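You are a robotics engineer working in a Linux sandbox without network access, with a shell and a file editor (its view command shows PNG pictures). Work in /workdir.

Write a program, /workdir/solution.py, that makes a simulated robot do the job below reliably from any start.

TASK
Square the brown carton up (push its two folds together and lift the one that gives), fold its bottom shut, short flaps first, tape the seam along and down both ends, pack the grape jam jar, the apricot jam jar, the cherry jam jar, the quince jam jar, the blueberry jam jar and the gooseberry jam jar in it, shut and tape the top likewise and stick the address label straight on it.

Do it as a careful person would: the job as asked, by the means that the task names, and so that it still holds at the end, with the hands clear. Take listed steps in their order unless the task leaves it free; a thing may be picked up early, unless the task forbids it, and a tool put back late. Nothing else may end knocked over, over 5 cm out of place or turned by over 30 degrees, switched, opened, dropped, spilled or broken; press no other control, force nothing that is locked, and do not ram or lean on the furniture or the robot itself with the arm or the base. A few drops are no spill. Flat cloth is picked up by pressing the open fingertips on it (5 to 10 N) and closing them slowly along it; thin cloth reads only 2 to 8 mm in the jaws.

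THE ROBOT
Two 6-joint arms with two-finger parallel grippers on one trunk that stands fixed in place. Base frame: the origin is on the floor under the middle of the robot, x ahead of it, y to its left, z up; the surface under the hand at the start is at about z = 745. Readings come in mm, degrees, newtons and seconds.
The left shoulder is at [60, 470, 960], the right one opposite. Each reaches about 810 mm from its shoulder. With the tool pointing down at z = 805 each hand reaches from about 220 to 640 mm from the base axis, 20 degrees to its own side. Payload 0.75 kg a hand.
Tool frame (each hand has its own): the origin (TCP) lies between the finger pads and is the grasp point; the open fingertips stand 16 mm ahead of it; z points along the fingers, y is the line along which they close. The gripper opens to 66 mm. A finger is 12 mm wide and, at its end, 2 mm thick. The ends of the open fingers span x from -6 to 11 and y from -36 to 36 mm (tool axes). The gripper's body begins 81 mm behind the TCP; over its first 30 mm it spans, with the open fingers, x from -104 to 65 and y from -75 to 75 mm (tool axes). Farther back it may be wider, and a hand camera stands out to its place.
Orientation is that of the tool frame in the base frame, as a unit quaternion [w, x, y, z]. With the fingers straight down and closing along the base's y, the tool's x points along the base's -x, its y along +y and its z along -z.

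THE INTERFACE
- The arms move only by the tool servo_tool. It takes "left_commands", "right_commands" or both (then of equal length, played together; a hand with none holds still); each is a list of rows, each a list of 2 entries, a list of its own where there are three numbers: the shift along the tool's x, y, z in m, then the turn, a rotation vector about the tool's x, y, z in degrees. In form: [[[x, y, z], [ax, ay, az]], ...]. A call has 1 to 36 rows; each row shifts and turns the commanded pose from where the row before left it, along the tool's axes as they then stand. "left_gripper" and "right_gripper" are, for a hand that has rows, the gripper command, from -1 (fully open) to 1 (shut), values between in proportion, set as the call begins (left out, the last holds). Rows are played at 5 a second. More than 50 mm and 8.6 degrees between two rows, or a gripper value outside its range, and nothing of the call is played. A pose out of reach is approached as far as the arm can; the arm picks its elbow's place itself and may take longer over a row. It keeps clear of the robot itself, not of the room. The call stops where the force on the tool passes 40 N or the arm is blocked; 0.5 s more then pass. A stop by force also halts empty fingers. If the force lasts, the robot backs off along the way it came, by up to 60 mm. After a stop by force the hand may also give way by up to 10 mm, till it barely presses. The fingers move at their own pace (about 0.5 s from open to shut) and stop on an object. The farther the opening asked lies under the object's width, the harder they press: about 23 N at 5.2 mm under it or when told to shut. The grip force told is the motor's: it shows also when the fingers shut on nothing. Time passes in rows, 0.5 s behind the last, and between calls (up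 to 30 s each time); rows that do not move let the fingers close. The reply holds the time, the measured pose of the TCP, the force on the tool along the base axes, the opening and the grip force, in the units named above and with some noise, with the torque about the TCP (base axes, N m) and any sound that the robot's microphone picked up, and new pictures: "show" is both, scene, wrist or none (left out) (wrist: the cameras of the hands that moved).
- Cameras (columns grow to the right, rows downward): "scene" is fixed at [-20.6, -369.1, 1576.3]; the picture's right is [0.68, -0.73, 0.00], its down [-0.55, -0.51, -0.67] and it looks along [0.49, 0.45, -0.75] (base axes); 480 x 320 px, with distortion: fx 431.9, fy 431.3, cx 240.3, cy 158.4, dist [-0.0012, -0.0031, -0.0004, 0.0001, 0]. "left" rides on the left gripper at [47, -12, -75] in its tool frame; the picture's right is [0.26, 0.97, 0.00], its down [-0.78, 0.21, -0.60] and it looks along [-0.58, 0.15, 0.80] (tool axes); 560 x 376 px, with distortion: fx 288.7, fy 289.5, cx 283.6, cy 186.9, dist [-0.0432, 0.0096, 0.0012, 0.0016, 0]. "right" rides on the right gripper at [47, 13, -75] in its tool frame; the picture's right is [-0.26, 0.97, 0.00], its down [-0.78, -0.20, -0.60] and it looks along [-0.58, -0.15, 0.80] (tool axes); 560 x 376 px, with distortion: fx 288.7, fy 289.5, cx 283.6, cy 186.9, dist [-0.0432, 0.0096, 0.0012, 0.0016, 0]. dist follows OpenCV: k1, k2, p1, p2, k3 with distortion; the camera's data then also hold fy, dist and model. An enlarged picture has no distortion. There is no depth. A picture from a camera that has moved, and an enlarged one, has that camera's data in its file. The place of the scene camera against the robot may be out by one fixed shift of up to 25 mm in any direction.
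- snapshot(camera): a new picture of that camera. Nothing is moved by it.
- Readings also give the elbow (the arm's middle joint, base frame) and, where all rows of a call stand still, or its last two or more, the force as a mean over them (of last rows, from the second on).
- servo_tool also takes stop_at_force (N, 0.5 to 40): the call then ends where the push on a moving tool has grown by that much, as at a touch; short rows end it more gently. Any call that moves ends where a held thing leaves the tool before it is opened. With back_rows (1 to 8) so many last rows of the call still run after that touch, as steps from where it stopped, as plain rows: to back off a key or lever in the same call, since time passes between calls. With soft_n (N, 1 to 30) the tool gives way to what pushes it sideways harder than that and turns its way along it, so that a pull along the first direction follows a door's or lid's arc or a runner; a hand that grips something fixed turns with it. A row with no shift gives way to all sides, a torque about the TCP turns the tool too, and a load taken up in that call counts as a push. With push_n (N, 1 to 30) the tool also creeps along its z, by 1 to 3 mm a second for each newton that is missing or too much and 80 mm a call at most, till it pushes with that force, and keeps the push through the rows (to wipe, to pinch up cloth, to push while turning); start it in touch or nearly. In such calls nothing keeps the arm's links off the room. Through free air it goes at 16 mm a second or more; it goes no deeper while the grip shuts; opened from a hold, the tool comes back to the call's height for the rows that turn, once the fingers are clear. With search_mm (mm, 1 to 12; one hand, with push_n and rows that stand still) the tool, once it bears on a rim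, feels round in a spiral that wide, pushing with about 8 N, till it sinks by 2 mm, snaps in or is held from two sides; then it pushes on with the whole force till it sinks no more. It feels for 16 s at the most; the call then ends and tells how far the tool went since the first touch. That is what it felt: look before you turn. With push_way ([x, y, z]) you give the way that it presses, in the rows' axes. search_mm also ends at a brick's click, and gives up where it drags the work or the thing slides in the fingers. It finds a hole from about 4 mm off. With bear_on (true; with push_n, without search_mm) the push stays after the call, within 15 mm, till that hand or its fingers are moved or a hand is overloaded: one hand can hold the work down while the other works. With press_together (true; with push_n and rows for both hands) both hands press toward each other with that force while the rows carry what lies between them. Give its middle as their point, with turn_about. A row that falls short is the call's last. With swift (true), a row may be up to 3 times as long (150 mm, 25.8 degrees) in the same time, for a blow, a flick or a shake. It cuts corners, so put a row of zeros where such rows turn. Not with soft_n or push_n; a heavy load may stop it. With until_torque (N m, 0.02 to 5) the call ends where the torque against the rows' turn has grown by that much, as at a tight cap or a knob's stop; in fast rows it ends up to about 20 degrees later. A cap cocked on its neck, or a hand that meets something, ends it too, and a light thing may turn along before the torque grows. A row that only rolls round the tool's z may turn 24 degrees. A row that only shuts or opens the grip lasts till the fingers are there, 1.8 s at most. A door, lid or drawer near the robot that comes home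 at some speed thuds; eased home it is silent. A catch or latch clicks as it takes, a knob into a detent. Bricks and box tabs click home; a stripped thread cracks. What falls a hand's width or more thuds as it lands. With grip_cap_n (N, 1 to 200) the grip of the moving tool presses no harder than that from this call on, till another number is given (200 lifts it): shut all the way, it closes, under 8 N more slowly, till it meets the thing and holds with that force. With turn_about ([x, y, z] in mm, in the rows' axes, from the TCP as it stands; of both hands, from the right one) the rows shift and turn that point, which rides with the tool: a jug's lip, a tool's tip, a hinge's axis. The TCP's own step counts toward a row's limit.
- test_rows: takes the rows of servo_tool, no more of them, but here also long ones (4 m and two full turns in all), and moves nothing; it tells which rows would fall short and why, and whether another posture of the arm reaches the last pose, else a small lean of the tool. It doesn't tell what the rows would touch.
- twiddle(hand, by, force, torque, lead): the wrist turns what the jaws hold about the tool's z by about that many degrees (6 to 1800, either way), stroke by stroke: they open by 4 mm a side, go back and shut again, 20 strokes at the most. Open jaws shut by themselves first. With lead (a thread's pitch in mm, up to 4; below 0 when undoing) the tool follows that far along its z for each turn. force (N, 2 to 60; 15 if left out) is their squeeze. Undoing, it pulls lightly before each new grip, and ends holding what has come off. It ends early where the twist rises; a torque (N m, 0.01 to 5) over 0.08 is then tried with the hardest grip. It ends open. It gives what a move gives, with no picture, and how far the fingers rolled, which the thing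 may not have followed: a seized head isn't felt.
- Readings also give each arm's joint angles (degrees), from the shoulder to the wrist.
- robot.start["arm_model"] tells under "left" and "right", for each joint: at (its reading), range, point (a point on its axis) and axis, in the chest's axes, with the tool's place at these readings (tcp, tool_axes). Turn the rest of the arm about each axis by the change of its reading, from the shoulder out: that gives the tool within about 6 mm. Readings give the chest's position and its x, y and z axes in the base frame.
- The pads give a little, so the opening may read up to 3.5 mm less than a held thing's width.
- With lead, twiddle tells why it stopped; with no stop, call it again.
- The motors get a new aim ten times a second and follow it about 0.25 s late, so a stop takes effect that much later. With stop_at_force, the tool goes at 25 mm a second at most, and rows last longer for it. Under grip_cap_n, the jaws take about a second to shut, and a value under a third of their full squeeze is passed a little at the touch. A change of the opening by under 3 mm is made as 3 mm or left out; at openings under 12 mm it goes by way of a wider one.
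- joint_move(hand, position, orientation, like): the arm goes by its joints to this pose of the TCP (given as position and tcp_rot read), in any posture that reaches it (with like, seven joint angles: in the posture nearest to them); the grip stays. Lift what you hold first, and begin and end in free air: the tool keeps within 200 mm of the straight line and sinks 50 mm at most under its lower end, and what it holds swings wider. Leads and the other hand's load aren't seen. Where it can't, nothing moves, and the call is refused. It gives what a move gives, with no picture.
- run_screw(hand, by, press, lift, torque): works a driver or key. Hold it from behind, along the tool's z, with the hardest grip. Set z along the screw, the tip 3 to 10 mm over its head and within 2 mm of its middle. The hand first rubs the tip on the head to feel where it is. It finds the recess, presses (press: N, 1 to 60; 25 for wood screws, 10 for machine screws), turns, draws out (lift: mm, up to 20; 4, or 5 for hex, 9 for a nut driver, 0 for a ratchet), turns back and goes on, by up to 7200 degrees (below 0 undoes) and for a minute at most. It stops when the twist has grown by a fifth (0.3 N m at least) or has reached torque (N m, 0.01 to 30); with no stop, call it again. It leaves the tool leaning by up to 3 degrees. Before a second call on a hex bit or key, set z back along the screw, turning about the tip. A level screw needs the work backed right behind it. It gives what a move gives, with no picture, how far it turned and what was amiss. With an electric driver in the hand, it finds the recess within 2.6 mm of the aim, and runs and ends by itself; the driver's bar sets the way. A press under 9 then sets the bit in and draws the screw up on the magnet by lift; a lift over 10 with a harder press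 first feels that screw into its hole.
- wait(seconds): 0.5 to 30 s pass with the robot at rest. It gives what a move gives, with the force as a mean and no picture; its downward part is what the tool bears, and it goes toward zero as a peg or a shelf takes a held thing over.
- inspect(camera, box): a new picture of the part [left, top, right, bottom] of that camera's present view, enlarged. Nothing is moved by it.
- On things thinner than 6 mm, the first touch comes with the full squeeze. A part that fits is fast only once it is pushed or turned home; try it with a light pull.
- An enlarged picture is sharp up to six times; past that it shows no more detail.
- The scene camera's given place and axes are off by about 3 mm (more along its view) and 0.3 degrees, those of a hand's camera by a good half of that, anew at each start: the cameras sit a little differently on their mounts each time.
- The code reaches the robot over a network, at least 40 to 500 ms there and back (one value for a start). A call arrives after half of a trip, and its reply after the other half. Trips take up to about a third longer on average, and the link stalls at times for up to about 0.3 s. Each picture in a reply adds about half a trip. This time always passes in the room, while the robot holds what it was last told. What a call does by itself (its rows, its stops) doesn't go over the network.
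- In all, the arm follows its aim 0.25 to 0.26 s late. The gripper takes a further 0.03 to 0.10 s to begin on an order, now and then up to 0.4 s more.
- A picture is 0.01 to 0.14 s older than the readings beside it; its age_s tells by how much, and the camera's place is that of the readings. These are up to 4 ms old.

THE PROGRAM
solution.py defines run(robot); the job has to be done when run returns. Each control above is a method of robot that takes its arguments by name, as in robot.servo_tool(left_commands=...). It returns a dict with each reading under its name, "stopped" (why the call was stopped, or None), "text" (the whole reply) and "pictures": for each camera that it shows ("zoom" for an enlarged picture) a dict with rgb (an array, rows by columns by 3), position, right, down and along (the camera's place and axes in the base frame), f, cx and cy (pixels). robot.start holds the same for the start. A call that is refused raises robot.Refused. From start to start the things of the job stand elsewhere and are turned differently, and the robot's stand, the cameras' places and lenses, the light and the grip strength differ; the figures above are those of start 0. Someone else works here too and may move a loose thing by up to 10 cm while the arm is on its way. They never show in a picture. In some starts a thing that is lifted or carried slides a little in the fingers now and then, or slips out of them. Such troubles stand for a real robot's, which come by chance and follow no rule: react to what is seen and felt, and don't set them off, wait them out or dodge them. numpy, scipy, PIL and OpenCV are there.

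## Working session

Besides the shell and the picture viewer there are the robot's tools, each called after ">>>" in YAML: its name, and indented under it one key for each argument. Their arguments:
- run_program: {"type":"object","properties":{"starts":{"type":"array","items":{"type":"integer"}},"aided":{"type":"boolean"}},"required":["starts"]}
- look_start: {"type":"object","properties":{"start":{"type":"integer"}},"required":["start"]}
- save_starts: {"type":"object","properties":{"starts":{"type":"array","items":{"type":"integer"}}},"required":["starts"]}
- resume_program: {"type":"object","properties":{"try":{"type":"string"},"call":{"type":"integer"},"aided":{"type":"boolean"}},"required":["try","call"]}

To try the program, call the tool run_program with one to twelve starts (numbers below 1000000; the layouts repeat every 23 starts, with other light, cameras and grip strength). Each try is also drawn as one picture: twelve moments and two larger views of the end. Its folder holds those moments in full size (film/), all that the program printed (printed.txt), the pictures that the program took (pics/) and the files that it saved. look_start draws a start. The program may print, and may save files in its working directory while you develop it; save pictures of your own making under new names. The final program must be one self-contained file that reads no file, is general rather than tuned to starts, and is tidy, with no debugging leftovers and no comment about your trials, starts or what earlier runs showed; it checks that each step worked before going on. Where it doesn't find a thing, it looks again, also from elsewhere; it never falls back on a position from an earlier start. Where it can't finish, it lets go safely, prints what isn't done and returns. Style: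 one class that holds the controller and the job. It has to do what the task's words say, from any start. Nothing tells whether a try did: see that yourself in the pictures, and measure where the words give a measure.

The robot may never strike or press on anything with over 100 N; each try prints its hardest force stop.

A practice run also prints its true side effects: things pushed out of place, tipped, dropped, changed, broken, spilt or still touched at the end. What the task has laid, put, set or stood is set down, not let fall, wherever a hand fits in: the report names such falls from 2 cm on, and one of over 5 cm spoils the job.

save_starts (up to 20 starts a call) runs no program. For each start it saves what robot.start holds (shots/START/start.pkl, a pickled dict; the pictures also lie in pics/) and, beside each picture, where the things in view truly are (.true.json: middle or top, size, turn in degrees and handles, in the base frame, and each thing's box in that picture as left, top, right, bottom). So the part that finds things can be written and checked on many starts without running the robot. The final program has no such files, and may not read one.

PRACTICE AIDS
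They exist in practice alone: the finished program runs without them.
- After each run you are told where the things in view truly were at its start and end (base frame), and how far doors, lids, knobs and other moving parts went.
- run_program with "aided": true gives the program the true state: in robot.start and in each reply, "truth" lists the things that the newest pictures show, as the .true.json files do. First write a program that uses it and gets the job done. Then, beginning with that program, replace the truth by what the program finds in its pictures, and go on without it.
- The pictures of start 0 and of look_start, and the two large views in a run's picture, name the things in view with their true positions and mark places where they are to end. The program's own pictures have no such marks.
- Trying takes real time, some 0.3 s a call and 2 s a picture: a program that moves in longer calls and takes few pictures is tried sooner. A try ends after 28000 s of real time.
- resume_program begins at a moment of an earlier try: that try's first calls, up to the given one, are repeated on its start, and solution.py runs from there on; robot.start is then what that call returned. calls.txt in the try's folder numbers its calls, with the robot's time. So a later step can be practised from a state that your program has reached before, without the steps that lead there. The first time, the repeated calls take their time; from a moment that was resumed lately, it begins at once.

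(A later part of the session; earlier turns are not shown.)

```bash
cd /workdir && sed -n 1,60p dev2.py | cut -c1-200; grep -nE "call (10[0-9]|11[0-9]) |^\.(10[0-9]|11[0-9]) " runs/140_start284/log.txt | head; grep -n "" runs/140_start284/log.txt | sed -n 100,200p | cut -c1-220
```

```text
from scipy.optimize import least_squares
import resource, pickle, traceback, copy, time, os, sys
np.set_printoptions(precision=1, suppress=True, linewidth=250)
WALLS = ('front', 'right', 'back', 'left')
def short(t): return t['name'].replace('brown carton ', '').replace(' jam jar', '')
def true_tube(T):
    """middle, axes (u, n, w) and skew from truth parts"""
    def res(x):
        K = rot(x[3:6]); u, n, w = K.T; s = u*cos(x[6]) + n*sin(x[6]); A = x[:3] - 100*u - 70*s
        P = [A, A+200*u, A+200*u+140*s, A+140*s, A]; o = []
        for k, name in enumerate(WALLS):
            d = unit(P[k+1]-P[k]); m = np.cross(w, d); c = (P[k]+P[k+1])/2 - 1.75*m
            t = T.get('brown carton' if k == 0 else name+' wall')
            if t: o += list(c - t['centre'])
            if t and k: o += list(30*(w - t['axis'])) + [2*((180-x[6] if k == 2 else x[6]) - t['now'])]
            for e, sg in (('bottom', 1), ('top', -1)):
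                t = T.get(f'{name} {e} flap')
                if t:
                    pv = c + sg*HINGE[k % 2]*w
                    o += list(pv - t['pivot']) + list(.5*(pv + 35.5*(sg*w*cos(t['now']) + m*sin(t['now'])) - t['centre'])) + list(30*(-sg*d - t['axis']))
        return np.array(o)
    if len(res(np.zeros(7))) < 15: return None
    for v in ([90,0,0], [0,0,0], [180,0,0], [-90,0,0], [0,0,120], [0,170,0], [60,60,60]):
        s = least_squares(res, np.r_[350, 0, 800, v, 60], max_nfev=60)
        if np.sqrt(np.mean(s.fun**2)) < 1.5: return s.x[:3], rot(s.x[3:6]), s.x[6]
def true_state(T, guess):
    fit = true_tube(T)
    if fit is None: return None
    M, K, th = fit; G = rot(EZ, guess[2]) @ rot(EX, guess[3]); out = []
    for S, order, flip in (((1,1,1), (0,1,2,3), 0), ((-1,-1,1), (2,3,0,1), 0), ((1,-1,-1), (2,1,0,3), 1), ((-1,1,-1), (0,3,2,1), 1)):
        A = K*S; yaw = yaw_of(A[:, 0]); roll = np.degrees(np.arctan2(A[2, 1], A[2, 2]))
        fl = [T.get(f'{WALLS[k]} {e} flap', {}).get('now', guess[5+4*i+j]) for i, e in enumerate(('top', 'bottom') if flip else ('bottom', 'top')) for j, k in enumerate(order)]
        out.append((np.trace(G.T @ A), vec(*M[:2], guess[2]+wrap(yaw-guess[2]), roll, 180-th if flip else th, *fl), M[2], np.degrees(np.arcsin(A[2, 0]))))
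    return max(out, key=lambda o: o[0])[1:]
def fmt(s): return ' '.join(f'{x:.0f}' for x in s[:2]) + ' y%.1f r%.0f k%.1f [' % tuple(s[2:5]) + ' '.join(f'{x:.0f}' for x in s[5:9]) + '|' + ' '.join(f'{x:.0f}' for x in s[9:]) + ']'
class Dev(Packer):
    SKIP = ('robot', 'last', 'f', 'LOG', 'ST', 'n', 'DATA', 'fresh', 't0', 'last_view', 'troubles', 'stage', 'surveyed', 'way_back')
    def __init__(s, robot):
        s.f = open('log.txt', 'w'); s.LOG = []; s.ST = {}; s.n = 0; s.T = {}; s.fresh = {}; s.DATA = []; s.stage = ''; s.quiet = 0; s.troubles = 0; s.t0 = time.time()
        s.dry = getattr(robot, 'dry', False) is True
        super().__init__(robot); s.absorb(robot.start)
        if 'RESUME' in globals() and not s.dry:
            s.n, S = pickle.load(open('/workdir/runs/'+RESUME[0]+'/st.pkl', 'rb'))[RESUME[1]]; s.__dict__.update(S)
            if 'AT' in globals():
                s.n = AT[0]; s.box = carton(*AT[1])
                for h in HANDS: s.resync(h)
                s.find_carton()
    def absorb(s, r):
        if r.get('truth') is not None and r.get('pictures'):
            s.fresh = {short(t): t for t in r['truth']}
            for n, t in s.fresh.items():
                if n in s.T and (n in JARS or n in ('red tape gun', 'label feeder', 'jam jar board', 'jam parcel leaflet')) and not s.way_back and t['centre'][2] < 790 and s.T[n]['centre'][2] < 790 an
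            s.T.update(s.fresh)
    def mark(s, name):
        s.ST[name] = (s.n, copy.deepcopy({k: v for k, v in s.__dict__.items() if k not in s.SKIP and not callable(v)}))
        pickle.dump(s.ST, open('st.pkl', 'wb')); s.note('MARK', name, 'call', s.n, 't%.0f' % s.last['t'], 'cpu%.0f' % time.process_time(), 'mb%d' % (resource.getrusage(0).ru_maxrss/1024))
    def note(s, *a):
        if str(a[0]) != 'choose' or not s.quiet: print(*a, file=s.f, flush=True)
109:.100 p carry:1697 |r [301 49 971] e[2.9 0 1.3] F[4 9 3] w2
110:.101 p carry:1699 |r [301 48 971] e[3 -0.8 1 ] F[1 -1 -1] w30
111:.102 p carry:1701 |r [291 46 1017] e[0.9 0.8 -0.1] F[5 10 3] w30
112:.103 s park:1288 |r [290 -294 1133] e[2.8 2 0.9] F[6 4 6] w30
113:.104 p park:1290 |r [289 -294 1132] e[1.5 2 0.4] F[6 4 4] w66
115:.107 s square_up:1738 |l [541 382 1039] e[0.7 -1.4 8.5] F[-1 -1 4] w66
116:.108 s square_up:1738 |l [373 277 892] e[3.8 -1.3 4.1] F[2 -2 2] w66
117:.109 s square_up:1738 |r [376 -159 895] e[-0.1 3 6.8] F[2 1 4] w66
119:.112 p square_up:1740 |l [369 220 888] e[-1.6 1.3 0 ] F[-3 0 -1] w60 |r [374 -103 890] e[-0.5 -0.7 1.2] F[-4 -2 0] w60
120:.113 p square_up:1741 |l [369 217 889] e[-1 1.5 0.8] F[-5 2 1] w26 |r [374 -99 889] e[-0.5 -0.1 0.9] F[0 -1 0] w26
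100:.90 p park:1290 |r [287 -295 1127] e[-0.7 1.1 -4.4] F[0 1 -4] w66
101:  BOX 353 56 y4.0 r90 k37.0 [-2 -4 -3 -1|-2 0 -0 -0] 0.80/302
102:STAND right [360.   50.   74.9] 6
103:.93 s carry:1688 |r [351 -95 860] e[4.6 0.8 8.4] F[3 0 3] w66
104:.conf 353 56 y3.8 r90 k37.6 [-2 -3 -2 -2|-2 -0 0 -0] 0.77/242
105:.96 p carry:1690 |r [343 -46 853] e[-0.2 0.1 1.2] F[-1 -1 1] w66
106:.97 p pinch:1683 |r [345 -47 853] e[1.8 -0.4 1.9] F[2 0 1] w3
107:.98 p carry:1693 |r [311 45 982] e[-0.3 -0.4 -2 ] F[-2 -3 -3] w2
108:.99 p carry:1696 |r [301 49 971] e[3.1 0 1.3] F[5 10 4] w2
109:.100 p carry:1697 |r [301 49 971] e[2.9 0 1.3] F[4 9 3] w2
110:.101 p carry:1699 |r [301 48 971] e[3 -0.8 1 ] F[1 -1 -1] w30
111:.102 p carry:1701 |r [291 46 1017] e[0.9 0.8 -0.1] F[5 10 3] w30
112:.103 s park:1288 |r [290 -294 1133] e[2.8 2 0.9] F[6 4 6] w30
113:.104 p park:1290 |r [289 -294 1132] e[1.5 2 0.4] F[6 4 4] w66
114:  BOX 373 58 y70.3 r0 k50.9 [0 -1 -1 3|1 1 0 -0] 0.90/423
115:.107 s square_up:1738 |l [541 382 1039] e[0.7 -1.4 8.5] F[-1 -1 4] w66
116:.108 s square_up:1738 |l [373 277 892] e[3.8 -1.3 4.1] F[2 -2 2] w66
117:.109 s square_up:1738 |r [376 -159 895] e[-0.1 3 6.8] F[2 1 4] w66
118:.conf 373 60 y70.5 r0 k51.0 [-1 -2 -3 -1|2 0 1 -0] 0.88/195
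119:.112 p square_up:1740 |l [369 220 888] e[-1.6 1.3 0 ] F[-3 0 -1] w60 |r [374 -103 890] e[-0.5 -0.7 1.2] F[-4 -2 0] w60
120:.113 p square_up:1741 |l [369 217 889] e[-1 1.5 0.8] F[-5 2 1] w26 |r [374 -99 889] e[-0.5 -0.1 0.9] F[0 -1 0] w26
121:.114 p square_up:1742 |l [369 224 890] e[-0.3 -0.8 1.3] F[0 -1 0] w26 |r [375 -108 889] e[-1.1 1 0.1] F[0 1 -2] w26
122:.115 p square_up:1743 |l [369 224 890] e[-0.7 -0.7 1.2] F[1 -2 -2] w15 |r [374 -108 889] e[-1.7 0.7 0.6] F[-2 0 0] w15
123:.116 p square_up:1744 |l [372 225 889] e[2.6 4.6 0.8] F[-2 5 1] w12 |r [383 -112 889] e[7.7 -7.8 0.3] F[0 -6 0] w12
124:TROUBLE wrapped:2717/set_up:1811/square_up:1746 a fold hasn't gone between the fingers call 116
125:.117 p let_go:2506 |l [369 222 889] e[0.2 1.5 0.3] F[1 1 -1] w37
126:.118 p draw_off:2496 |l [364 268 937] e[-0.8 0.8 -0.5] F[4 0 -1] w37
127:.119 p let_go:2506 |r [378 -106 890] e[2.1 -1.9 1.7] F[1 -1 -1] w40
128:.120 p draw_off:2496 |r [380 -151 938] e[-0.7 0.8 -0.3] F[3 1 -2] w40
129:.121 s park:1288 |l [535 378 1066] e[-0.3 1.8 -9 ] F[0 2 -4] w37
130:.122 s park:1288 |l [289 297 1127] e[0.6 0.8 -4.7] F[1 0 -4] w37
131:.123 p park:1290 |l [288 297 1129] e[-0.2 1 -2.9] F[-3 1 -6] w66
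132:.124 s park:1288 |r [289 -297 1126] e[0.8 -0.8 -5.2] F[2 -2 -6] w40
133:.125 p park:1290 |r [288 -297 1128] e[0.3 -0.6 -3.8] F[1 0 -3] w66
134:.128 s look:1362 |l [248 217 1160] e[-1.3 2.4 -0.7] F[-3 6 -8] w66
135:.130 s park:1288 |l [289 295 1133] e[1.7 -1.1 1.1] F[7 -3 6] w66
136:.131 s look:1362 |r [249 -79 1163] e[-0.4 -3 2.7] F[-7 -11 -11] w66
137:.133 s park:1288 |r [289 -294 1133] e[1.6 1.6 1 ] F[6 4 5] w66
138:  BOX 394 70 y75.3 r0 k30.2 [1 1 -1 0|2 2 -0 -1] 0.85/704
139:.134 s square_up:1738 |l [571 378 1063] e[0 -2.2 9.4] F[0 -2 3] w66
140:.135 s square_up:1738 |l [407 283 893] e[3.5 -1.3 4.7] F[2 -2 2] w66
141:.136 s square_up:1738 |r [384 -142 966] e[-0.6 2.4 7.7] F[1 1 4] w66
142:.137 s square_up:1738 |r [385 -142 896] e[-0.1 2.9 8.1] F[2 1 3] w66
143:.conf 395 69 y75.6 r0 k30.0 [1 -1 -2 -1|2 2 -0 -1] 0.82/230
144:.140 p square_up:1740 |l [401 225 889] e[-0.9 0.6 0.6] F[-1 0 -1] w60 |r [385 -85 889] e[-2.2 -0.1 0.1] F[-4 -1 -1] w60
145:.141 p square_up:1741 |l [401 222 889] e[-0.5 0.7 0.8] F[-4 1 0] w26 |r [388 -82 888] e[0.5 -0.7 -0.7] F[-1 0 -2] w26
146:.142 p square_up:1742 |l [402 252 889] e[0.6 0.1 0.5] F[3 -1 -3] w26 |r [389 -111 888] e[1.1 0.7 0 ] F[5 2 -2] w26
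147:.143 p square_up:1743 |l [402 252 889] e[0.5 0.2 0.4] F[3 1 -2] w8 |r [388 -111 889] e[0.6 0.9 0.5] F[0 1 -1] w9
148:.144 p square_up:1744 |l [401 249 889] e[0.2 1.9 1 ] F[-4 1 0] w8 |r [389 -108 889] e[0.9 -1.1 0.5] F[-2 -2 0] w9
149:.145 p square_up:1747 |l [400 217 889] e[3.7 32 0.2] F[0 0 -1] w8 |r [393 -76 888] e[0.5 -31.2 -0.3] F[1 0 1] w8 STOP stopped in row 9 (right hand): the held thing left the tool; the commanded pose is now the measure
150:TROUBLE square_up:1747/move_both:1118/play:1101/check:1070 stopped in row 9 (right hand): the held thing left the tool; the commanded pose is now the measured one call 145
151:.146 p let_go:2506 |l [400 218 890] e[0.4 0.7 1.7] F[-2 1 0] w33
152:.147 p draw_off:2496 |l [396 265 944] e[2 0.7 5.3] F[-2 2 -2] w33
153:.148 p let_go:2506 |r [394 -76 891] e[0.7 0.2 2.6] F[0 0 -5] w33
154:.149 p draw_off:2496 |r [399 -122 947] e[1.2 2.1 9.5] F[1 2 -3] w33
155:.150 s park:1288 |l [388 305 1008] e[-1.6 -1.8 -5.1] F[-1 -1 -7] w33
156:.151 s park:1288 |l [552 397 1151] e[0.7 1.4 -9.7] F[0 3 -4] w33
157:.152 s park:1288 |l [289 298 1127] e[1.2 1.9 -5 ] F[-1 0 -5] w33
158:.153 p park:1290 |l [288 297 1128] e[0.5 1.5 -3.9] F[1 0 -3] w66
159:.154 s park:1288 |r [401 -166 1006] e[-1.7 0.6 -7.2] F[-1 0 -5] w33
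160:.155 s park:1288 |r [289 -296 1127] e[0.5 -0.3 -4.3] F[0 -1 -5] w33
161:.156 p park:1290 |r [288 -297 1128] e[0.3 -0.9 -3.9] F[-1 -1 -5] w66
162:.159 s look:1362 |l [243 241 1160] e[-0.9 2.3 -0.8] F[-4 5 -7] w66
163:.161 s park:1288 |l [289 295 1132] e[1.7 -1.1 0.6] F[6 -4 6] w66
164:.162 s look:1362 |r [244 -54 1164] e[0.3 -2.8 3.4] F[-6 -15 -13] w66
165:.164 s park:1288 |r [289 -294 1133] e[1.5 1.8 0.9] F[6 4 6] w66
166:  BOX 389 94 y65.0 r0 k49.8 [0 1 -1 1|4 4 0 -1] 0.85/807
167:.165 s square_up:1738 |l [579 396 1069] e[-0.3 -2.2 9.8] F[1 -2 5] w66
168:.166 s square_up:1738 |l [411 312 893] e[4 -1.7 4.7] F[2 -2 2] w66
169:.167 s square_up:1738 |r [374 -125 896] e[3.9 0.1 7.7] F[2 0 4] w66
170:.conf 389 94 y65.3 r0 k50.1 [0 -1 -2 -1|3 4 0 -1] 0.89/199
171:.170 p square_up:1740 |l [400 254 890] e[-2.4 -0.3 1.8] F[-5 0 1] w60 |r [375 -65 889] e[-0.3 -0.1 0.4] F[-1 -1 -1] w60
172:.171 p square_up:1741 |l [401 252 890] e[-0.9 0.6 1.1] F[0 0 0] w26 |r [375 -63 889] e[-0.3 -1 0.3] F[-5 -4 0] w26
173:.172 p square_up:1742 |l [402 262 890] e[0 -0.1 1.3] F[3 0 -1] w26 |r [375 -72 887] e[-0.6 0.4 -0.9] F[0 0 -2] w26
174:.173 p square_up:1743 |l [402 262 890] e[-0.1 0 1.2] F[2 1 0] w14 |r [375 -72 888] e[-0.7 0.7 -0.5] F[-2 -1 -1] w15
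175:.174 p square_up:1744 |l [404 260 889] e[2 3.4 0.8] F[2 3 -1] w14 |r [378 -71 888] e[1.5 -2.6 0.1] F[-1 -3 -1] w13
176:TROUBLE wrapped:2717/set_up:1811/square_up:1746 a fold hasn't gone between the fingers call 174
177:.175 p let_go:2506 |l [402 258 890] e[0.6 1.6 1.4] F[-2 0 0] w39
178:.176 p draw_off:2496 |l [401 306 938] e[-0.4 1.4 -0.1] F[-1 0 -2] w39
179:.177 p let_go:2506 |r [377 -70 889] e[0.9 -1.7 0.4] F[1 -1 -2] w39
180:.178 p draw_off:2496 |r [373 -115 939] e[-2.7 0.9 0.7] F[-2 0 -2] w39
181:.179 s park:1288 |l [573 391 1091] e[0.2 1.2 -9.7] F[1 1 -4] w39
182:.180 s park:1288 |l [289 297 1127] e[1.2 1.6 -5.1] F[-1 1 -5] w39
183:.181 p park:1290 |l [288 297 1128] e[0.3 0.7 -3.8] F[1 0 -4] w66
184:.182 s park:1288 |r [287 -294 1127] e[-0.6 1.6 -4.4] F[1 1 -5] w39
185:.183 p park:1290 |r [287 -295 1129] e[-1.2 0.8 -3.1] F[-2 1 -6] w66
186:.186 s look:1362 |l [267 253 1160] e[-1.1 2.2 -0.8] F[-5 5 -8] w66
187:.188 s park:1288 |l [289 294 1133] e[1.6 -1.5 1.1] F[6 -3 6] w66
188:.189 s look:1362 |r [234 -77 1122] e[0.4 -3.5 1.6] F[-4 -9 -6] w66
189:.191 s park:1288 |r [290 -294 1132] e[2 1.9 0.5] F[7 3 4] w66
190:  BOX 412 106 y70.1 r0 k29.7 [2 2 -1 0|4 6 -1 -2] 0.85/739
191:.192 s square_up:1738 |l [446 361 969] e[0.7 -0.5 5.4] F[2 0 3] w66
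192:.193 s square_up:1738 |l [445 319 895] e[2.8 1 6.4] F[2 1 2] w66
193:.194 s square_up:1738 |r [385 -107 967] e[2.6 -0.7 8.6] F[2 1 4] w66
194:.195 s square_up:1738 |r [386 -106 896] e[4.2 0.2 7.8] F[2 1 3] w66
195:.conf 411 106 y70.4 r0 k29.3 [1 -0 -1 -0|3 6 -0 -2] 0.80/228
196:.198 p square_up:1740 |l [432 259 888] e[-1.6 -0.4 -0.4] F[0 0 -2] w60 |r [388 -48 887] e[-2 -0.6 -1.3] F[-3 -3 -2] w60
197:.199 p square_up:1741 |l [432 257 887] e[-2 0.8 -1 ] F[-3 -1 -1] w26 |r [391 -45 889] e[0.3 -1.3 0.2] F[-1 -1 0] w26
198:.200 p square_up:1742 |l [436 287 888] e[-0.5 0.2 0.1] F[-2 -1 -1] w26 |r [387 -74 888] e[-0.7 1.2 -0.2] F[3 2 -1] w26
199:.201 p square_up:1743 |l [436 287 889] e[-0.5 0.2 0.3] F[-3 -1 -1] w8 |r [387 -74 888] e[-1 1.2 -0.2] F[0 2 -2] w8
200:.202 p square_up:1744 |l [436 284 888] e[0.4 2.1 -0.2] F[1 1 -2] w8 |r [390 -71 889] e[1.5 -1.6 0.4] F[1 -1 -1] w8
```

```bash
cd /workdir && grep -n "def cradling" -A16 p1_geo.py && cat p3_ctl.py
```

```text
520:def cradling(hand, state, skew, gap=0, width=26):
521-    """The half-open jaws round a fold of the standing tube, as it is squeezed from this state to that skew."""
522-    length, angle = diagonal(skew)
523-    out = -SIDE[hand] * heading(fold_line(state) - angle + skew / 2)
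524-    point = vec(*state[:2], TABLE + 138) - SIDE[hand] * (length / 2 + gap) * heading(fold_line(state))
525-    R = frame(slant(-out, 60), x=-EZ)
526-    depth = (width / 2 * cos(skew / 2) - BOARD) / sin(skew / 2)
527-    return tips_at(point - depth * out + 6 * R[:, 0] * np.sign(R[:, 0] @ out), R)
528-
529-
530-def carrying(start, end, lift, flap, along, turn, pitch, roll, higher=0):
531-    """Poses that take an upper long flap in the jaws, lift the carton by it and set it down in another state.
532-
533-    The jaws bend the flap outward: by the pitch as they take it, and then by as much as the carton's weight does.
534-    Near an end of the flap they take it higher up and leave toward its middle, or a finger would catch on the next flap.
535-    """
536-    own, outward = own_plates(start), (flap - 1) * EY


class Packer:
    """The controller of both arms, the camera work and the job.

    Whatever goes wrong in a step raises RuntimeError; the step is then tried anew from a fresh look.
    """

    def __init__(self, robot):
        self.robot, self.last = robot, robot.start
        self.arm = dict(AS_READ)
        self.errors = {hand: np.zeros(14) for hand in HANDS}
        self.load = {hand: NO_LOAD for hand in HANDS}
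        self.command, self.q, self.slack, self.push = {}, {}, {}, {}
        self.things = {"unseen": [block((0, -900, 0), (900, 900, TABLE + 110)),
                                  block((0, -320, 0), (20, 320, 400), vec(590, 0, TABLE), rot(EY, 20))]}
        self.tint = {hand: np.zeros(2) for hand in HANDS}
        self.places, self.doubts, self.way_back, self.jar, self.sought = {}, {}, {}, None, set()
        self.box, self.gun_home, self.seat, self.steepest, self.swerve = None, None, GRASP, -13, 0
        self.heard, self.strips, self.undone = "", [0, 0], []
        for hand in HANDS:
            self.resync(hand)

    # ------------------------------------------------------------------ arm control

    def call(self, tool, **arguments):
        reply = getattr(self.robot, tool)(**arguments)
        if "left_position" in reply:
            self.last = reply
        self.heard += str(reply.get("heard", ""))
        return reply

    def read_pose(self, hand):
        w, x, y, z = self.last[hand + "_tcp_rot"]
        return vec(*self.last[hand + "_position"]), Rotation.from_quat([x, y, z, w]).as_matrix()

    def read_joints(self, hand):
        q = np.delete(vec(*self.last[hand + "_joint angles"]), 2)
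        exact = ik(AS_READ[hand], self.read_pose(hand), q)
        return q if exact is None or abs(exact - q).max() > 1 else exact

    def measured(self, hand):
        """Where the tool truly is."""
        return fk(self.arm[hand], self.read_joints(hand) + self.errors[hand][:6])

    def aim(self, hand):
        """Where the tool was last meant to be."""
        return fk(self.arm[hand], self.q[hand])

    def lag(self, hand, spot=TIP):
        """How far a point of the tool is from where it was meant to be."""
        (p, R), (p0, R0) = self.measured(hand), self.aim(hand)
        return p + R @ spot - p0 - R0 @ spot

    def resync(self, hand):
        """Take the present pose as the commanded one, as the robot does after a stop."""
        self.command[hand] = self.read_pose(hand)
        self.q[hand] = self.read_joints(hand) + self.errors[hand][:6]
        self.slack[hand], self.push[hand] = np.zeros(6), np.r_[0, 0, 0, TIP]

    def release(self, hand):
        """Note that the hand holds nothing any more; a jar will be somewhere under it."""
        if hand == "left" and self.jar:
            self.put(self.jar, vec(*self.measured(hand)[0][:2], LID_LEVEL))
            self.jar = None
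        self.load[hand] = NO_LOAD
        self.way_back.pop(hand, None)

    def motor_pose(self, hand):
        """The pose to command so that the soft joints come to their aim against gravity, friction and the push."""
        give = sag(self.arm[hand], self.q[hand], self.load[hand], self.push[hand])
        drag = (FRICTION + FRICTION_OF_LOAD * abs(give)) * self.slack[hand]
        return fk(AS_READ[hand], self.q[hand] - give + drag - self.errors[hand][:6])

    def check(self, reply, hands):
        short = [hand for hand in hands if f"{hand} hand out of reach" in reply["text"]]
        for hand in HANDS if reply["stopped"] else short:
            self.resync(hand)
        for hand in hands:
            if f"({hand} hand): the held thing left" in (reply["stopped"] or ""):
                self.release(hand)
        if reply["stopped"] or short:
            raise RuntimeError(reply["stopped"] or f"the {short[0]} hand fell short")

    def play(self, paths, grips=None, pushes=None, **options):
        """Move the hands through their lists of poses together, and let them come to rest.

        On the way each hand's push goes over to the one given: a force and, if not the fingertips, its place.
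        """
        count, plans = max(len(poses) for poses in paths.values()), {}
        for hand, poses in paths.items():
            angles = follow(self.arm[hand], poses, self.q[hand])
            if angles is None or margin(angles - self.errors[hand][:6]) < 1.5:
                raise RuntimeError(f"the {hand} hand can't reach its place")
            angles = [self.q[hand], *angles] + [angles[-1]] * (count + 2 - len(poses))
            slack, old, plans[hand] = self.slack[hand], self.push[hand], []
            new = np.r_[(pushes or {}).get(hand, old), TIP][:6]
            for k, (before, q) in enumerate(zip(angles, angles[1:])):
                slack = np.clip(slack + (q - before) / 0.15, -1, 1)
                plans[hand].append((q, slack, old + (new - old) * min(1, (k + 1) / count)))
            plans[hand].append((angles[-1], np.zeros(6), new))
        for first in range(0, count + 3, 36):
            arguments = dict(options)
            for hand, plan in plans.items():
                rows = arguments[hand + "_commands"] = []
                for self.q[hand], self.slack[hand], self.push[hand] in plan[first:first + 36]:
                    (p0, R0), (p, R) = self.command[hand], self.motor_pose(hand)
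                    share = 1 / max(1, np.linalg.norm(p - p0) / 49, np.linalg.norm(rotvec(R0.T @ R)) / 8.5)
                    shift, turn = share * (p - p0), share * rotvec(R0.T @ R)
                    rows.append([(shift @ R0 / 1000).tolist(), turn.tolist()])
                    self.command[hand] = p0 + shift, R0 @ rot(turn)
                if hand in (grips or {}):
                    arguments[hand + "_gripper"] = float(1 - np.clip(grips[hand], 0, 66) / 33)
            self.check(self.call("servo_tool", **arguments), paths)

    def move(self, hand, *waypoints, step=20.0, turn=6.0, about=TIP, grip=None, push=None, **options):
        poses = line(self.aim(hand), waypoints or [self.aim(hand)] * 2, step, turn, about)
        self.play({hand: poses}, None if grip is None else {hand: grip},
                  None if push is None else {hand: np.r_[push, about]}, **options)

    def move_both(self, makers, *keys, step=12.0, grip=None, pushes=None):
        """Both hands go in step through the poses that their makers give for the keys."""
        paths = {hand: [self.aim(hand)] for hand in HANDS}
        for key in keys:
            legs = {hand: line(paths[hand][-1], [makers[hand](*key)], step) for hand in HANDS}
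            count = max(len(leg) for leg in legs.values())
            for hand, leg in legs.items():
                (p0, R0), (p, R) = paths[hand][-1], leg[-1]
                paths[hand] += [tips_at((p0 + R0 @ TIP) * (1 - t) + (p + R @ TIP) * t, R0 @ rot(rotvec(R0.T @ R), t))
                                for t in np.arange(1, count + 1) / count]
        self.play({hand: poses[1:] for hand, poses in paths.items()},
                  None if grip is None else dict.fromkeys(HANDS, grip), pushes)

    def shift(self, hand, by, **options):
        self.move(hand, moved(self.aim(hand), by), **options)

    def grip(self, hand, width, **options):
        self.move(hand, grip=width, **options)
        return self.last[hand + "_gripper_width"]

    def settle(self, hand, within=1.2):
        """In free air, close up on the aim."""
        for _ in range(4):
            if np.linalg.norm(self.lag(hand)) < within:
                return
            error = self.q[hand] - self.read_joints(hand) - self.errors[hand][:6]
            self.slack[hand] = np.sign(error) * (abs(error) * LEVERS > within / 4)
            self.play({hand: [self.aim(hand)]})

    def bear(self, hand, force, spot=TIP, most=12.0):
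        """Press with the force, and tell how far from the aim the surface was met; the aim goes there."""
        way, total = unit(force), 0.0
        self.move(hand, push=force, about=spot)
        for _ in range(3):
            further = np.clip(total + self.lag(hand, spot) @ way, -most, most) - total
            if abs(further) < 1.5:
                break
            self.shift(hand, further * way, step=3)
            total += further
        return total * way

    def glide(self, hand, q):
        """Take a load gently to these joint angles, if the wrist needn't go straight on the way."""
        start = self.q[hand]
        if not self.load[hand][0] or min(start[4] * np.sign(q[4]), abs(q[4])) < 12:
            return False
        shares = (1 - cos(np.linspace(0, 180, 4 + int((abs(q - start) * LEVERS).max() / 13)))) / 2
        self.play({hand: [fk(self.arm[hand], start + share * (q - start)) for share in shares[1:]]})
        return True

    def swing(self, hand, q):
        """Go straight to these joint angles, by the joints, unless the tool would stray so far that the robot wouldn't."""
        before = self.q[hand]
        way = np.array([fk(self.arm[hand], between)[0] for between in np.linspace(before, q, 13)])
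        if np.linalg.norm(way - np.linspace(way[0], way[-1], 13), axis=1).max() > 170 or way[:, 2].min() < way[::12, 2].min() - 40:
            return False
        self.q[hand], self.slack[hand], self.push[hand] = q, np.zeros(6), np.r_[0, 0, 0, TIP]
        position, axes = self.motor_pose(hand)
        x, y, z, w = Rotation.from_matrix(axes).as_quat().tolist()
        try:
            reply = self.call("joint_move", hand=hand, position=position.tolist(), orientation=[w, x, y, z],
                              like=np.insert(q - self.errors[hand][:6], 2, 0).tolist())
        except self.robot.Refused:
            self.q[hand] = before
            return False
        self.command[hand] = position, axes
        self.check(reply, [hand])
        if abs(self.read_joints(hand) + self.errors[hand][:6] - q).max() > 15:
            self.q[hand] = ik(self.arm[hand], self.aim(hand), self.read_joints(hand))
            raise RuntimeError(f"the {hand} arm came into another posture")
        return True

    # ------------------------------------------------------------------ planning

    def fixed(self, *but):
        """Blocks round everything on the table but the carton and the things named."""
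        return [PLATFORM] + [b for name, blocks in self.things.items() if name not in but for b in blocks]

    def other_arm(self, hand):
        other = HANDS[hand == "left"]
        return arm_blocks(self.arm[other], self.q[other])

    def around(self, hand):
        """Blocks round all that a hand has to keep clear of on its way."""
        return self.fixed() + self.other_arm(hand) + ([] if self.box is None else plates(self.box))

    def suits(self, hand, poses, blocks=None, width=66.0, q=None):
        """How well a path suits the arm (below 0: not at all), and its joint angles in the best posture."""
        arm = self.arm[hand]
        if any(ik(arm, pose) is None for pose in poses):
            return -999.0, None
        poses = line(poses[0], poses, 35, 12)
        firsts = [ik(arm, poses[0], flip=flip) for flip in (0, 1)] if q is None else [q]
        angles = max((follow(arm, poses, first) for first in firsts), key=comfort)
        value, blocks = comfort(angles), self.fixed() if blocks is None else blocks
        if value > -15 and blocks:
            value = min(value, min(clearance(arm, q, blocks, width) for q in angles) - 3)
        return value, angles

    def choose(self, hand, maker, options, keys, blocks=None, width=66.0, enough=10):
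        """The maker of poses bound to the option that suits the arm at the keys, and how well it does."""
        def score(option):
            return self.suits(hand, [maker(*option, *key) for key in keys], blocks, width)[0]

        option, value = best(options, score, enough)
        self.note("choose", hand, round(value), option)
        return partial(maker, *option or ()), value

    def plan(self, hand, *arguments, **options):
        maker, value = self.choose(hand, *arguments, **options)
        if value < -8:
            raise RuntimeError(f"the {hand} hand has no room")
        return maker

    def room(self, hand, q, blocks):
        """The distance of the arm and its load from the blocks."""
        room, points = clearance(self.arm[hand], q, blocks), self.load[hand][2]
        if len(points):
            p, R = fk(self.arm[hand], q)
            room = min(room, gaps(p + points @ R.T, blocks).min())
        return room

    def route(self, hand, goal, wide=30):
        """Joint angles by way of which the arm gets to the goal through free air, if it can with so wide a berth."""
        arm, start = self.arm[hand], self.q[hand]
        blocks = self.around(hand) + [TABLE_TOP]
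        ends = [(q, self.room(hand, q, blocks)) for q in (start, goal)]

        def free(a, b):
            return all(self.room(hand, q, blocks) >= min(wide, *[room - 3 + abs(q - end).max() / 2 for end, room in ends])
                       for q in np.linspace(a, b, 3 + int(abs(b - a).max() / 3))[1:-1])

        def exits(q):
            pose = fk(arm, q)
            ways = [ik(arm, moved(backed(pose, back), up * EZ), q)
                    for up, back in ((70, 0), (50, 50), (0, 80), (150, 0), (130, 80))]
            return [[]] + [[way] for way in ways if margin(way) > 6 and free(q, way)]

        if free(start, goal):
            return [goal]
        random = np.random.default_rng(0)
        pairs = sorted(product(exits(start), exits(goal)), key=lambda pair: len(pair[0] + pair[1]))
        for attempt in range(len(pairs) + 400):
            (out, back), between = pairs[attempt % len(pairs)], []
            if attempt >= len(pairs):
                share = random.random(6) if attempt % 2 else random.random()
                q = start + (goal - start) * share + random.normal([0, -15, -10, 0, 0, 0], [15, 15, 15, 20, 20, 20])
                if margin(q) < 8 or abs(q[4]) < 12 or q[2] < 30 or self.room(hand, q, blocks) < wide:
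                    continue
                between = [q]
            legs = (out or [start]) + between + (back or [goal])
            if all(free(a, b) for a, b in zip(legs, legs[1:])):
                return out + between + back + [goal]
        if wide > 6:
            return self.route(hand, goal, wide - 12)
        raise RuntimeError(f"the {hand} arm finds no free way")

    def go(self, hand, *poses):
        """Travel through free air to the first pose, in the posture that suits all of them best."""
        value, angles = self.suits(hand, poses, [])
        if value < -10 or self.room(hand, angles[0], self.other_arm(hand)) < -8:
            raise RuntimeError(f"the {hand} hand can't reach its place")
        legs = self.route(hand, angles[0])
        while legs:
            if self.glide(hand, legs[0]) or self.swing(hand, legs[0]):
                legs.pop(0)
            elif abs(legs[0] - self.q[hand]).max() > 8:
                halts = [self.q[hand] + share * (legs[0] - self.q[hand]) for share in (0.5, 0.35, 0.65)]
                legs.insert(0, best(halts, lambda q: abs(q[4]))[0])
            else:
                self.move(hand, fk(self.arm[hand], legs.pop(0)))

    def go_both(self, makers, keys):
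        for hand in HANDS:
            self.go(hand, *[makers[hand](*key) for key in keys])

    def park(self, hand):
        """Take the hand aside, to where its camera overlooks the middle of the table."""
        pose = looking(hand, vec(350, 0, TABLE + 80), 78 * SIDE[hand], 45, 520)
        if np.linalg.norm(self.aim(hand)[0] - pose[0]) > 20:
            self.go(hand, pose)
        if self.last[hand + "_gripper_width"] < 60:
            self.grip(hand, 66)
```

```bash
cd /workdir && sed -n 60,200p dev2.py | cut -c1-260
```

```text
        if str(a[0]) != 'choose' or not s.quiet: print(*a, file=s.f, flush=True)
    def opening(s, *a):
        s.quiet += 1; r = super().opening(*a); s.quiet -= 1; return r
    def choose(s, *a, **k):
        s.quiet += 1; r = super().choose(*a, **k); s.quiet -= 1; return r
    def plan(s, hand, *a, **k):
        maker, value = s.choose(hand, *a, **k)
        if value < 8: s.note('  PLAN', hand, sys._getframe(1).f_code.co_name, round(value), [x for x in maker.args if np.isscalar(x)])
        if value < -8: raise RuntimeError(f"the {hand} hand has no room")
        return maker
    def call(s, tool, **a):
        r = super().call(tool, **a); s.n += 1; s.absorb(r)
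        if tool in ('servo_tool', 'joint_move') and not s.dry:
            hands = [h for h in HANDS if h+'_commands' in a or a.get('hand') == h]
            o = f"{s.n} {sys._getframe(1).f_code.co_name[0]}{s.where()}"
            for h in hands: o += f" |{h[0]} {s.measured(h)[0].round()} e{s.lag(h).round(1)} F{np.array(r[h+'_ft_force']).round()} w{r[h+'_gripper_width']:.0f}"
            if r.get('stopped'): o += ' STOP ' + r['stopped'][:130]
            if 'out of reach' in r['text']: o += ' TEXT ' + r['text'][r['text'].find('out of reach')-20:][:260].replace('\n', ' ')
            if r.get('heard'): o += ' HEARD ' + str(r['heard'])
            s.note('.' + ' '.join(o.replace('. ', ' ').replace('.]', ']').replace('-0 ', '0 ').replace('-0]', '0]').split()).replace('[ ', '['))
        return r
    def where(s):
        f = sys._getframe(2)
        while f.f_code.co_name in ('play', 'move', 'swing', 'go', 'shift', 'grip', 'move_both', 'go_both', 'call', 'roll'): f = f.f_back
        return f' {f.f_code.co_name}:{f.f_lineno}'
    def view(s, hand):
        if s.dry: return {'hand': hand}
        v = super().view(hand); v['truth'] = s.fresh; v['n'] = s.n; v['arms'] = {h: (s.arm[h], s.read_joints(h)+s.errors[h][:6], s.last[h+'_gripper_width']) for h in HANDS}
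        s.last_view = v; return v
    def scene(s):
        s.call('snapshot', camera='scene'); return s.fresh
    def keep(s, kind, views, **k):
        s.DATA.append(dict(kind=kind, stage=s.stage, n=s.n, views=[{**{k: x for k, x in v.items() if k not in ('colour', 'likeness')}, 'rgb': cv2.imencode('.png', v['rgb'])[1], 'clear': None} for v in views], things=copy.deepcopy(s.things), **k))
    def truth_of(s, views):
        T = {}
        for v in views: T.update(v['truth'])
        return T
    def aided(s): return s.robot.start.get('truth') is not None or bool(s.T)
    def note_box(s, views, guesses, x, support):
        true = None; by = sys._getframe(1).f_code.co_name
        if s.aided(): true = true_state({**s.scene(), **s.truth_of(views)}, x); true = true and true[0]
        s.keep('carton', views, guesses=list(guesses), true=true, by=by, found=x)
        e = '' if true is None else ' err ' + ' '.join('%.0f' % v for v in (x-true)[:9])
        bad = true is not None and (abs(x-true)[:5].max() > 6 or abs(x-true)[5:9].max() > 12) or borne_out(support) < 0.55
        s.note('  BOX' if by == 'find_carton' else '  CONF' if bad else '.conf', fmt(x), '%.2f/%d' % (borne_out(support), len(support)) + (e if bad or by == 'find_carton' else ''))
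    def note_views(s, kind, views): s.keep(kind, views, box=s.box)
    def note_sight(s, name, x, support):
        t = s.T.get({'tape gun': 'red tape gun', 'label': 'address label'}.get(name, name)); e = ''
        if t and name not in ('board', 'leaflet'):
            true = vec(*t['handles'][0][:2], t['yaw']) if name == 'tape gun' else vec(*t['centre'][:2], t['yaw']+90 if name == 'label' else t['centre'][2]+28.5)
            e = 'err ' + ' '.join('%.0f' % v for v in x-true)
        by = sys._getframe(2).f_code.co_name; quiet = by in ('sight_all', '<listcomp>') or (borne_out(support) > .5 and (not e or abs(x-true).max() < 7))
        if by not in ('sight_all', '<listcomp>'): s.keep('sight', [s.last_view], name=name, found=x, true=t, by=by)
        s.note('.see' if quiet else '  SEE', by, name, ' '.join('%.0f' % v for v in x), '%.2f/%d' % (borne_out(support), len(support)), e)
    def note_jar(s, name, views, x, support):
        t = s.fresh.get(name) if s.aided() else None
        s.keep('jar', views[-1:], name=name, found=x, true=t, k=len(views), places=dict(s.places))
        s.note('  JAR', name, len(views), jar_middle(x).round(), 'yaw %.0f tilt %.0f' % (x[2], x[4]), '%.2f' % support, *(('err', (jar_middle(x)-t['centre']).round(), 'true tilt', t['tilt'], t['yaw']) if t else ()))
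    def note_seat(s, seat, support):
        s.keep('seat', [s.last_view], found=seat); g = s.aided() and s.scene().get('red tape gun'); e = ''
        if g:
            p, R = s.measured('right'); H = (vec(*g['handles'][0])-p) @ R; d = down(0, -34) @ ((vec(*g['centre'])-p) @ R - H)
            pitch = 34 + np.degrees(np.arctan2(-d[2], d[0])); e = 'true %s %.1f' % ((-down(0, -pitch) @ H).round(), pitch)
        s.note('  seat', seat, '%.2f' % borne_out(support), e)
    def note_trouble(s, e):
        s.note('TROUBLE', '/'.join(f'{x.name}:{x.lineno}' for x in traceback.extract_tb(e.__traceback__)[1:][-4:]), str(e)[:150], 'call', s.n); s.note_state()
        s.troubles += 1
        if s.troubles >= globals().get('MAXTROUBLE', 8): raise KeyError('enough')
    def note_state(s):
        if not s.aided() or s.box is None: return
        t = true_state(s.scene(), s.box); s.note('.state' if sys._getframe(1).f_code.co_name != 'note_trouble' else '  state', 'none' if t is None else fmt(t[0]) + ' z%.0f p%.0f' % (t[1]-TABLE, t[2]))
    def survey(s):
        views = super().survey(); s.surveyed = views; return views
    def find_things(s):
        try: super().find_things()
        finally: s.keep('survey', s.__dict__.pop('surveyed', []), errors=copy.deepcopy(s.errors), true=dict(s.T))
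    def note_roller(s, top, u):
        g = s.aided() and s.scene().get('red tape gun')
        if not g: return
        grasp = seat_of(s.seat)
        H, C = vec(*g['handles'][0]), vec(*g['centre']); p, R = s.measured('right'); Z = R @ grasp[1].T @ EZ; d = unit(C-H); Z = unit(Z-d*(d@Z))
        X = rot(Z, -10.4) @ d; P = C + 141.5*X - 51*np.cross(Z, X); A = np.c_[u, np.cross(EZ, u), EZ]; P0 = p + R @ grasp[1].T @ (ROLLER - grasp[0])
        t = true_state(s.fresh, s.box); T = top if t is None else vec(*t[0][:2], t[1]+50.25)
        s.note('.   roller', ((P-T) @ A).round(), 'vs model', ((P-P0) @ A).round(), 'box', ((T-top) @ A).round())
    def note_jars(s):
        if not s.aided(): return
        s.view('left'); M, u, w = s.upright()
        s.note('.jars', *[f"{n[:3]}{((vec(*t['centre'])-vec(*M[:2], TABLE)) @ np.c_[u, w, EZ]).round().astype(int).tolist()}t{t['tilt']}" for n, t in s.fresh.items() if n in JARS and np.linalg.norm(t['centre']-M) < 110])
    def note_label(s, place, support):
        M, u, w = s.upright(); s.keep('label', [s.last_view], box=s.box, found=place)
        o = ('  label', ((vec(*place[:2], 0)-M) @ np.c_[u, w]).round(), round(place[2]-s.box[2]), '%.2f' % borne_out(support))
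        if s.aided():
            s.scene(); L = s.T['address label']
            o += ('true', ((vec(*L['centre'])-M) @ np.c_[u, w, EZ]).round(), 'yaw', round(wrap(L['yaw']+90-s.box[2])), 'tilt', L['tilt'], L['foot_top_z'])
        s.note(*o)
    def steps(s):
        steps = list(enumerate(super().steps()))
        if 'RESUME' in globals():
            first = RESUME[1]
            if isinstance(first, str): first = 2 if first == 'shut1' else 10; steps[first] = (first, ('tape', lambda e=first == 2, once=[1]: (once and once.pop() and s.tape_end(e), s.close_end(e))))
            steps = steps[first:]
        def wrapped(k, name, step):
            if s.stage != name: s.stage = name; s.note('==', k, name); s.mark(k)
            if k >= globals().get('UNTIL', 99): raise KeyError('until')
            step()
        return [(name, partial(wrapped, k, name, step)) for k, (name, step) in steps]
def run(robot):
    b = Dev(robot)
    try: globals().get('TEST', Dev.work)(b); b.note('END t%.0f calls %d real %.0f cpu %.0f' % (b.last['t'], b.n, time.time()-b.t0, time.process_time()))
    except Exception as e: b.note('EXC', '/'.join(f'{x.name}:{x.lineno}' for x in traceback.extract_tb(e.__traceback__)[2:]), repr(e)); print('EXC', b.stage, repr(e))
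    pickle.dump(b.DATA, open('data.pkl', 'wb'))
    return b
```

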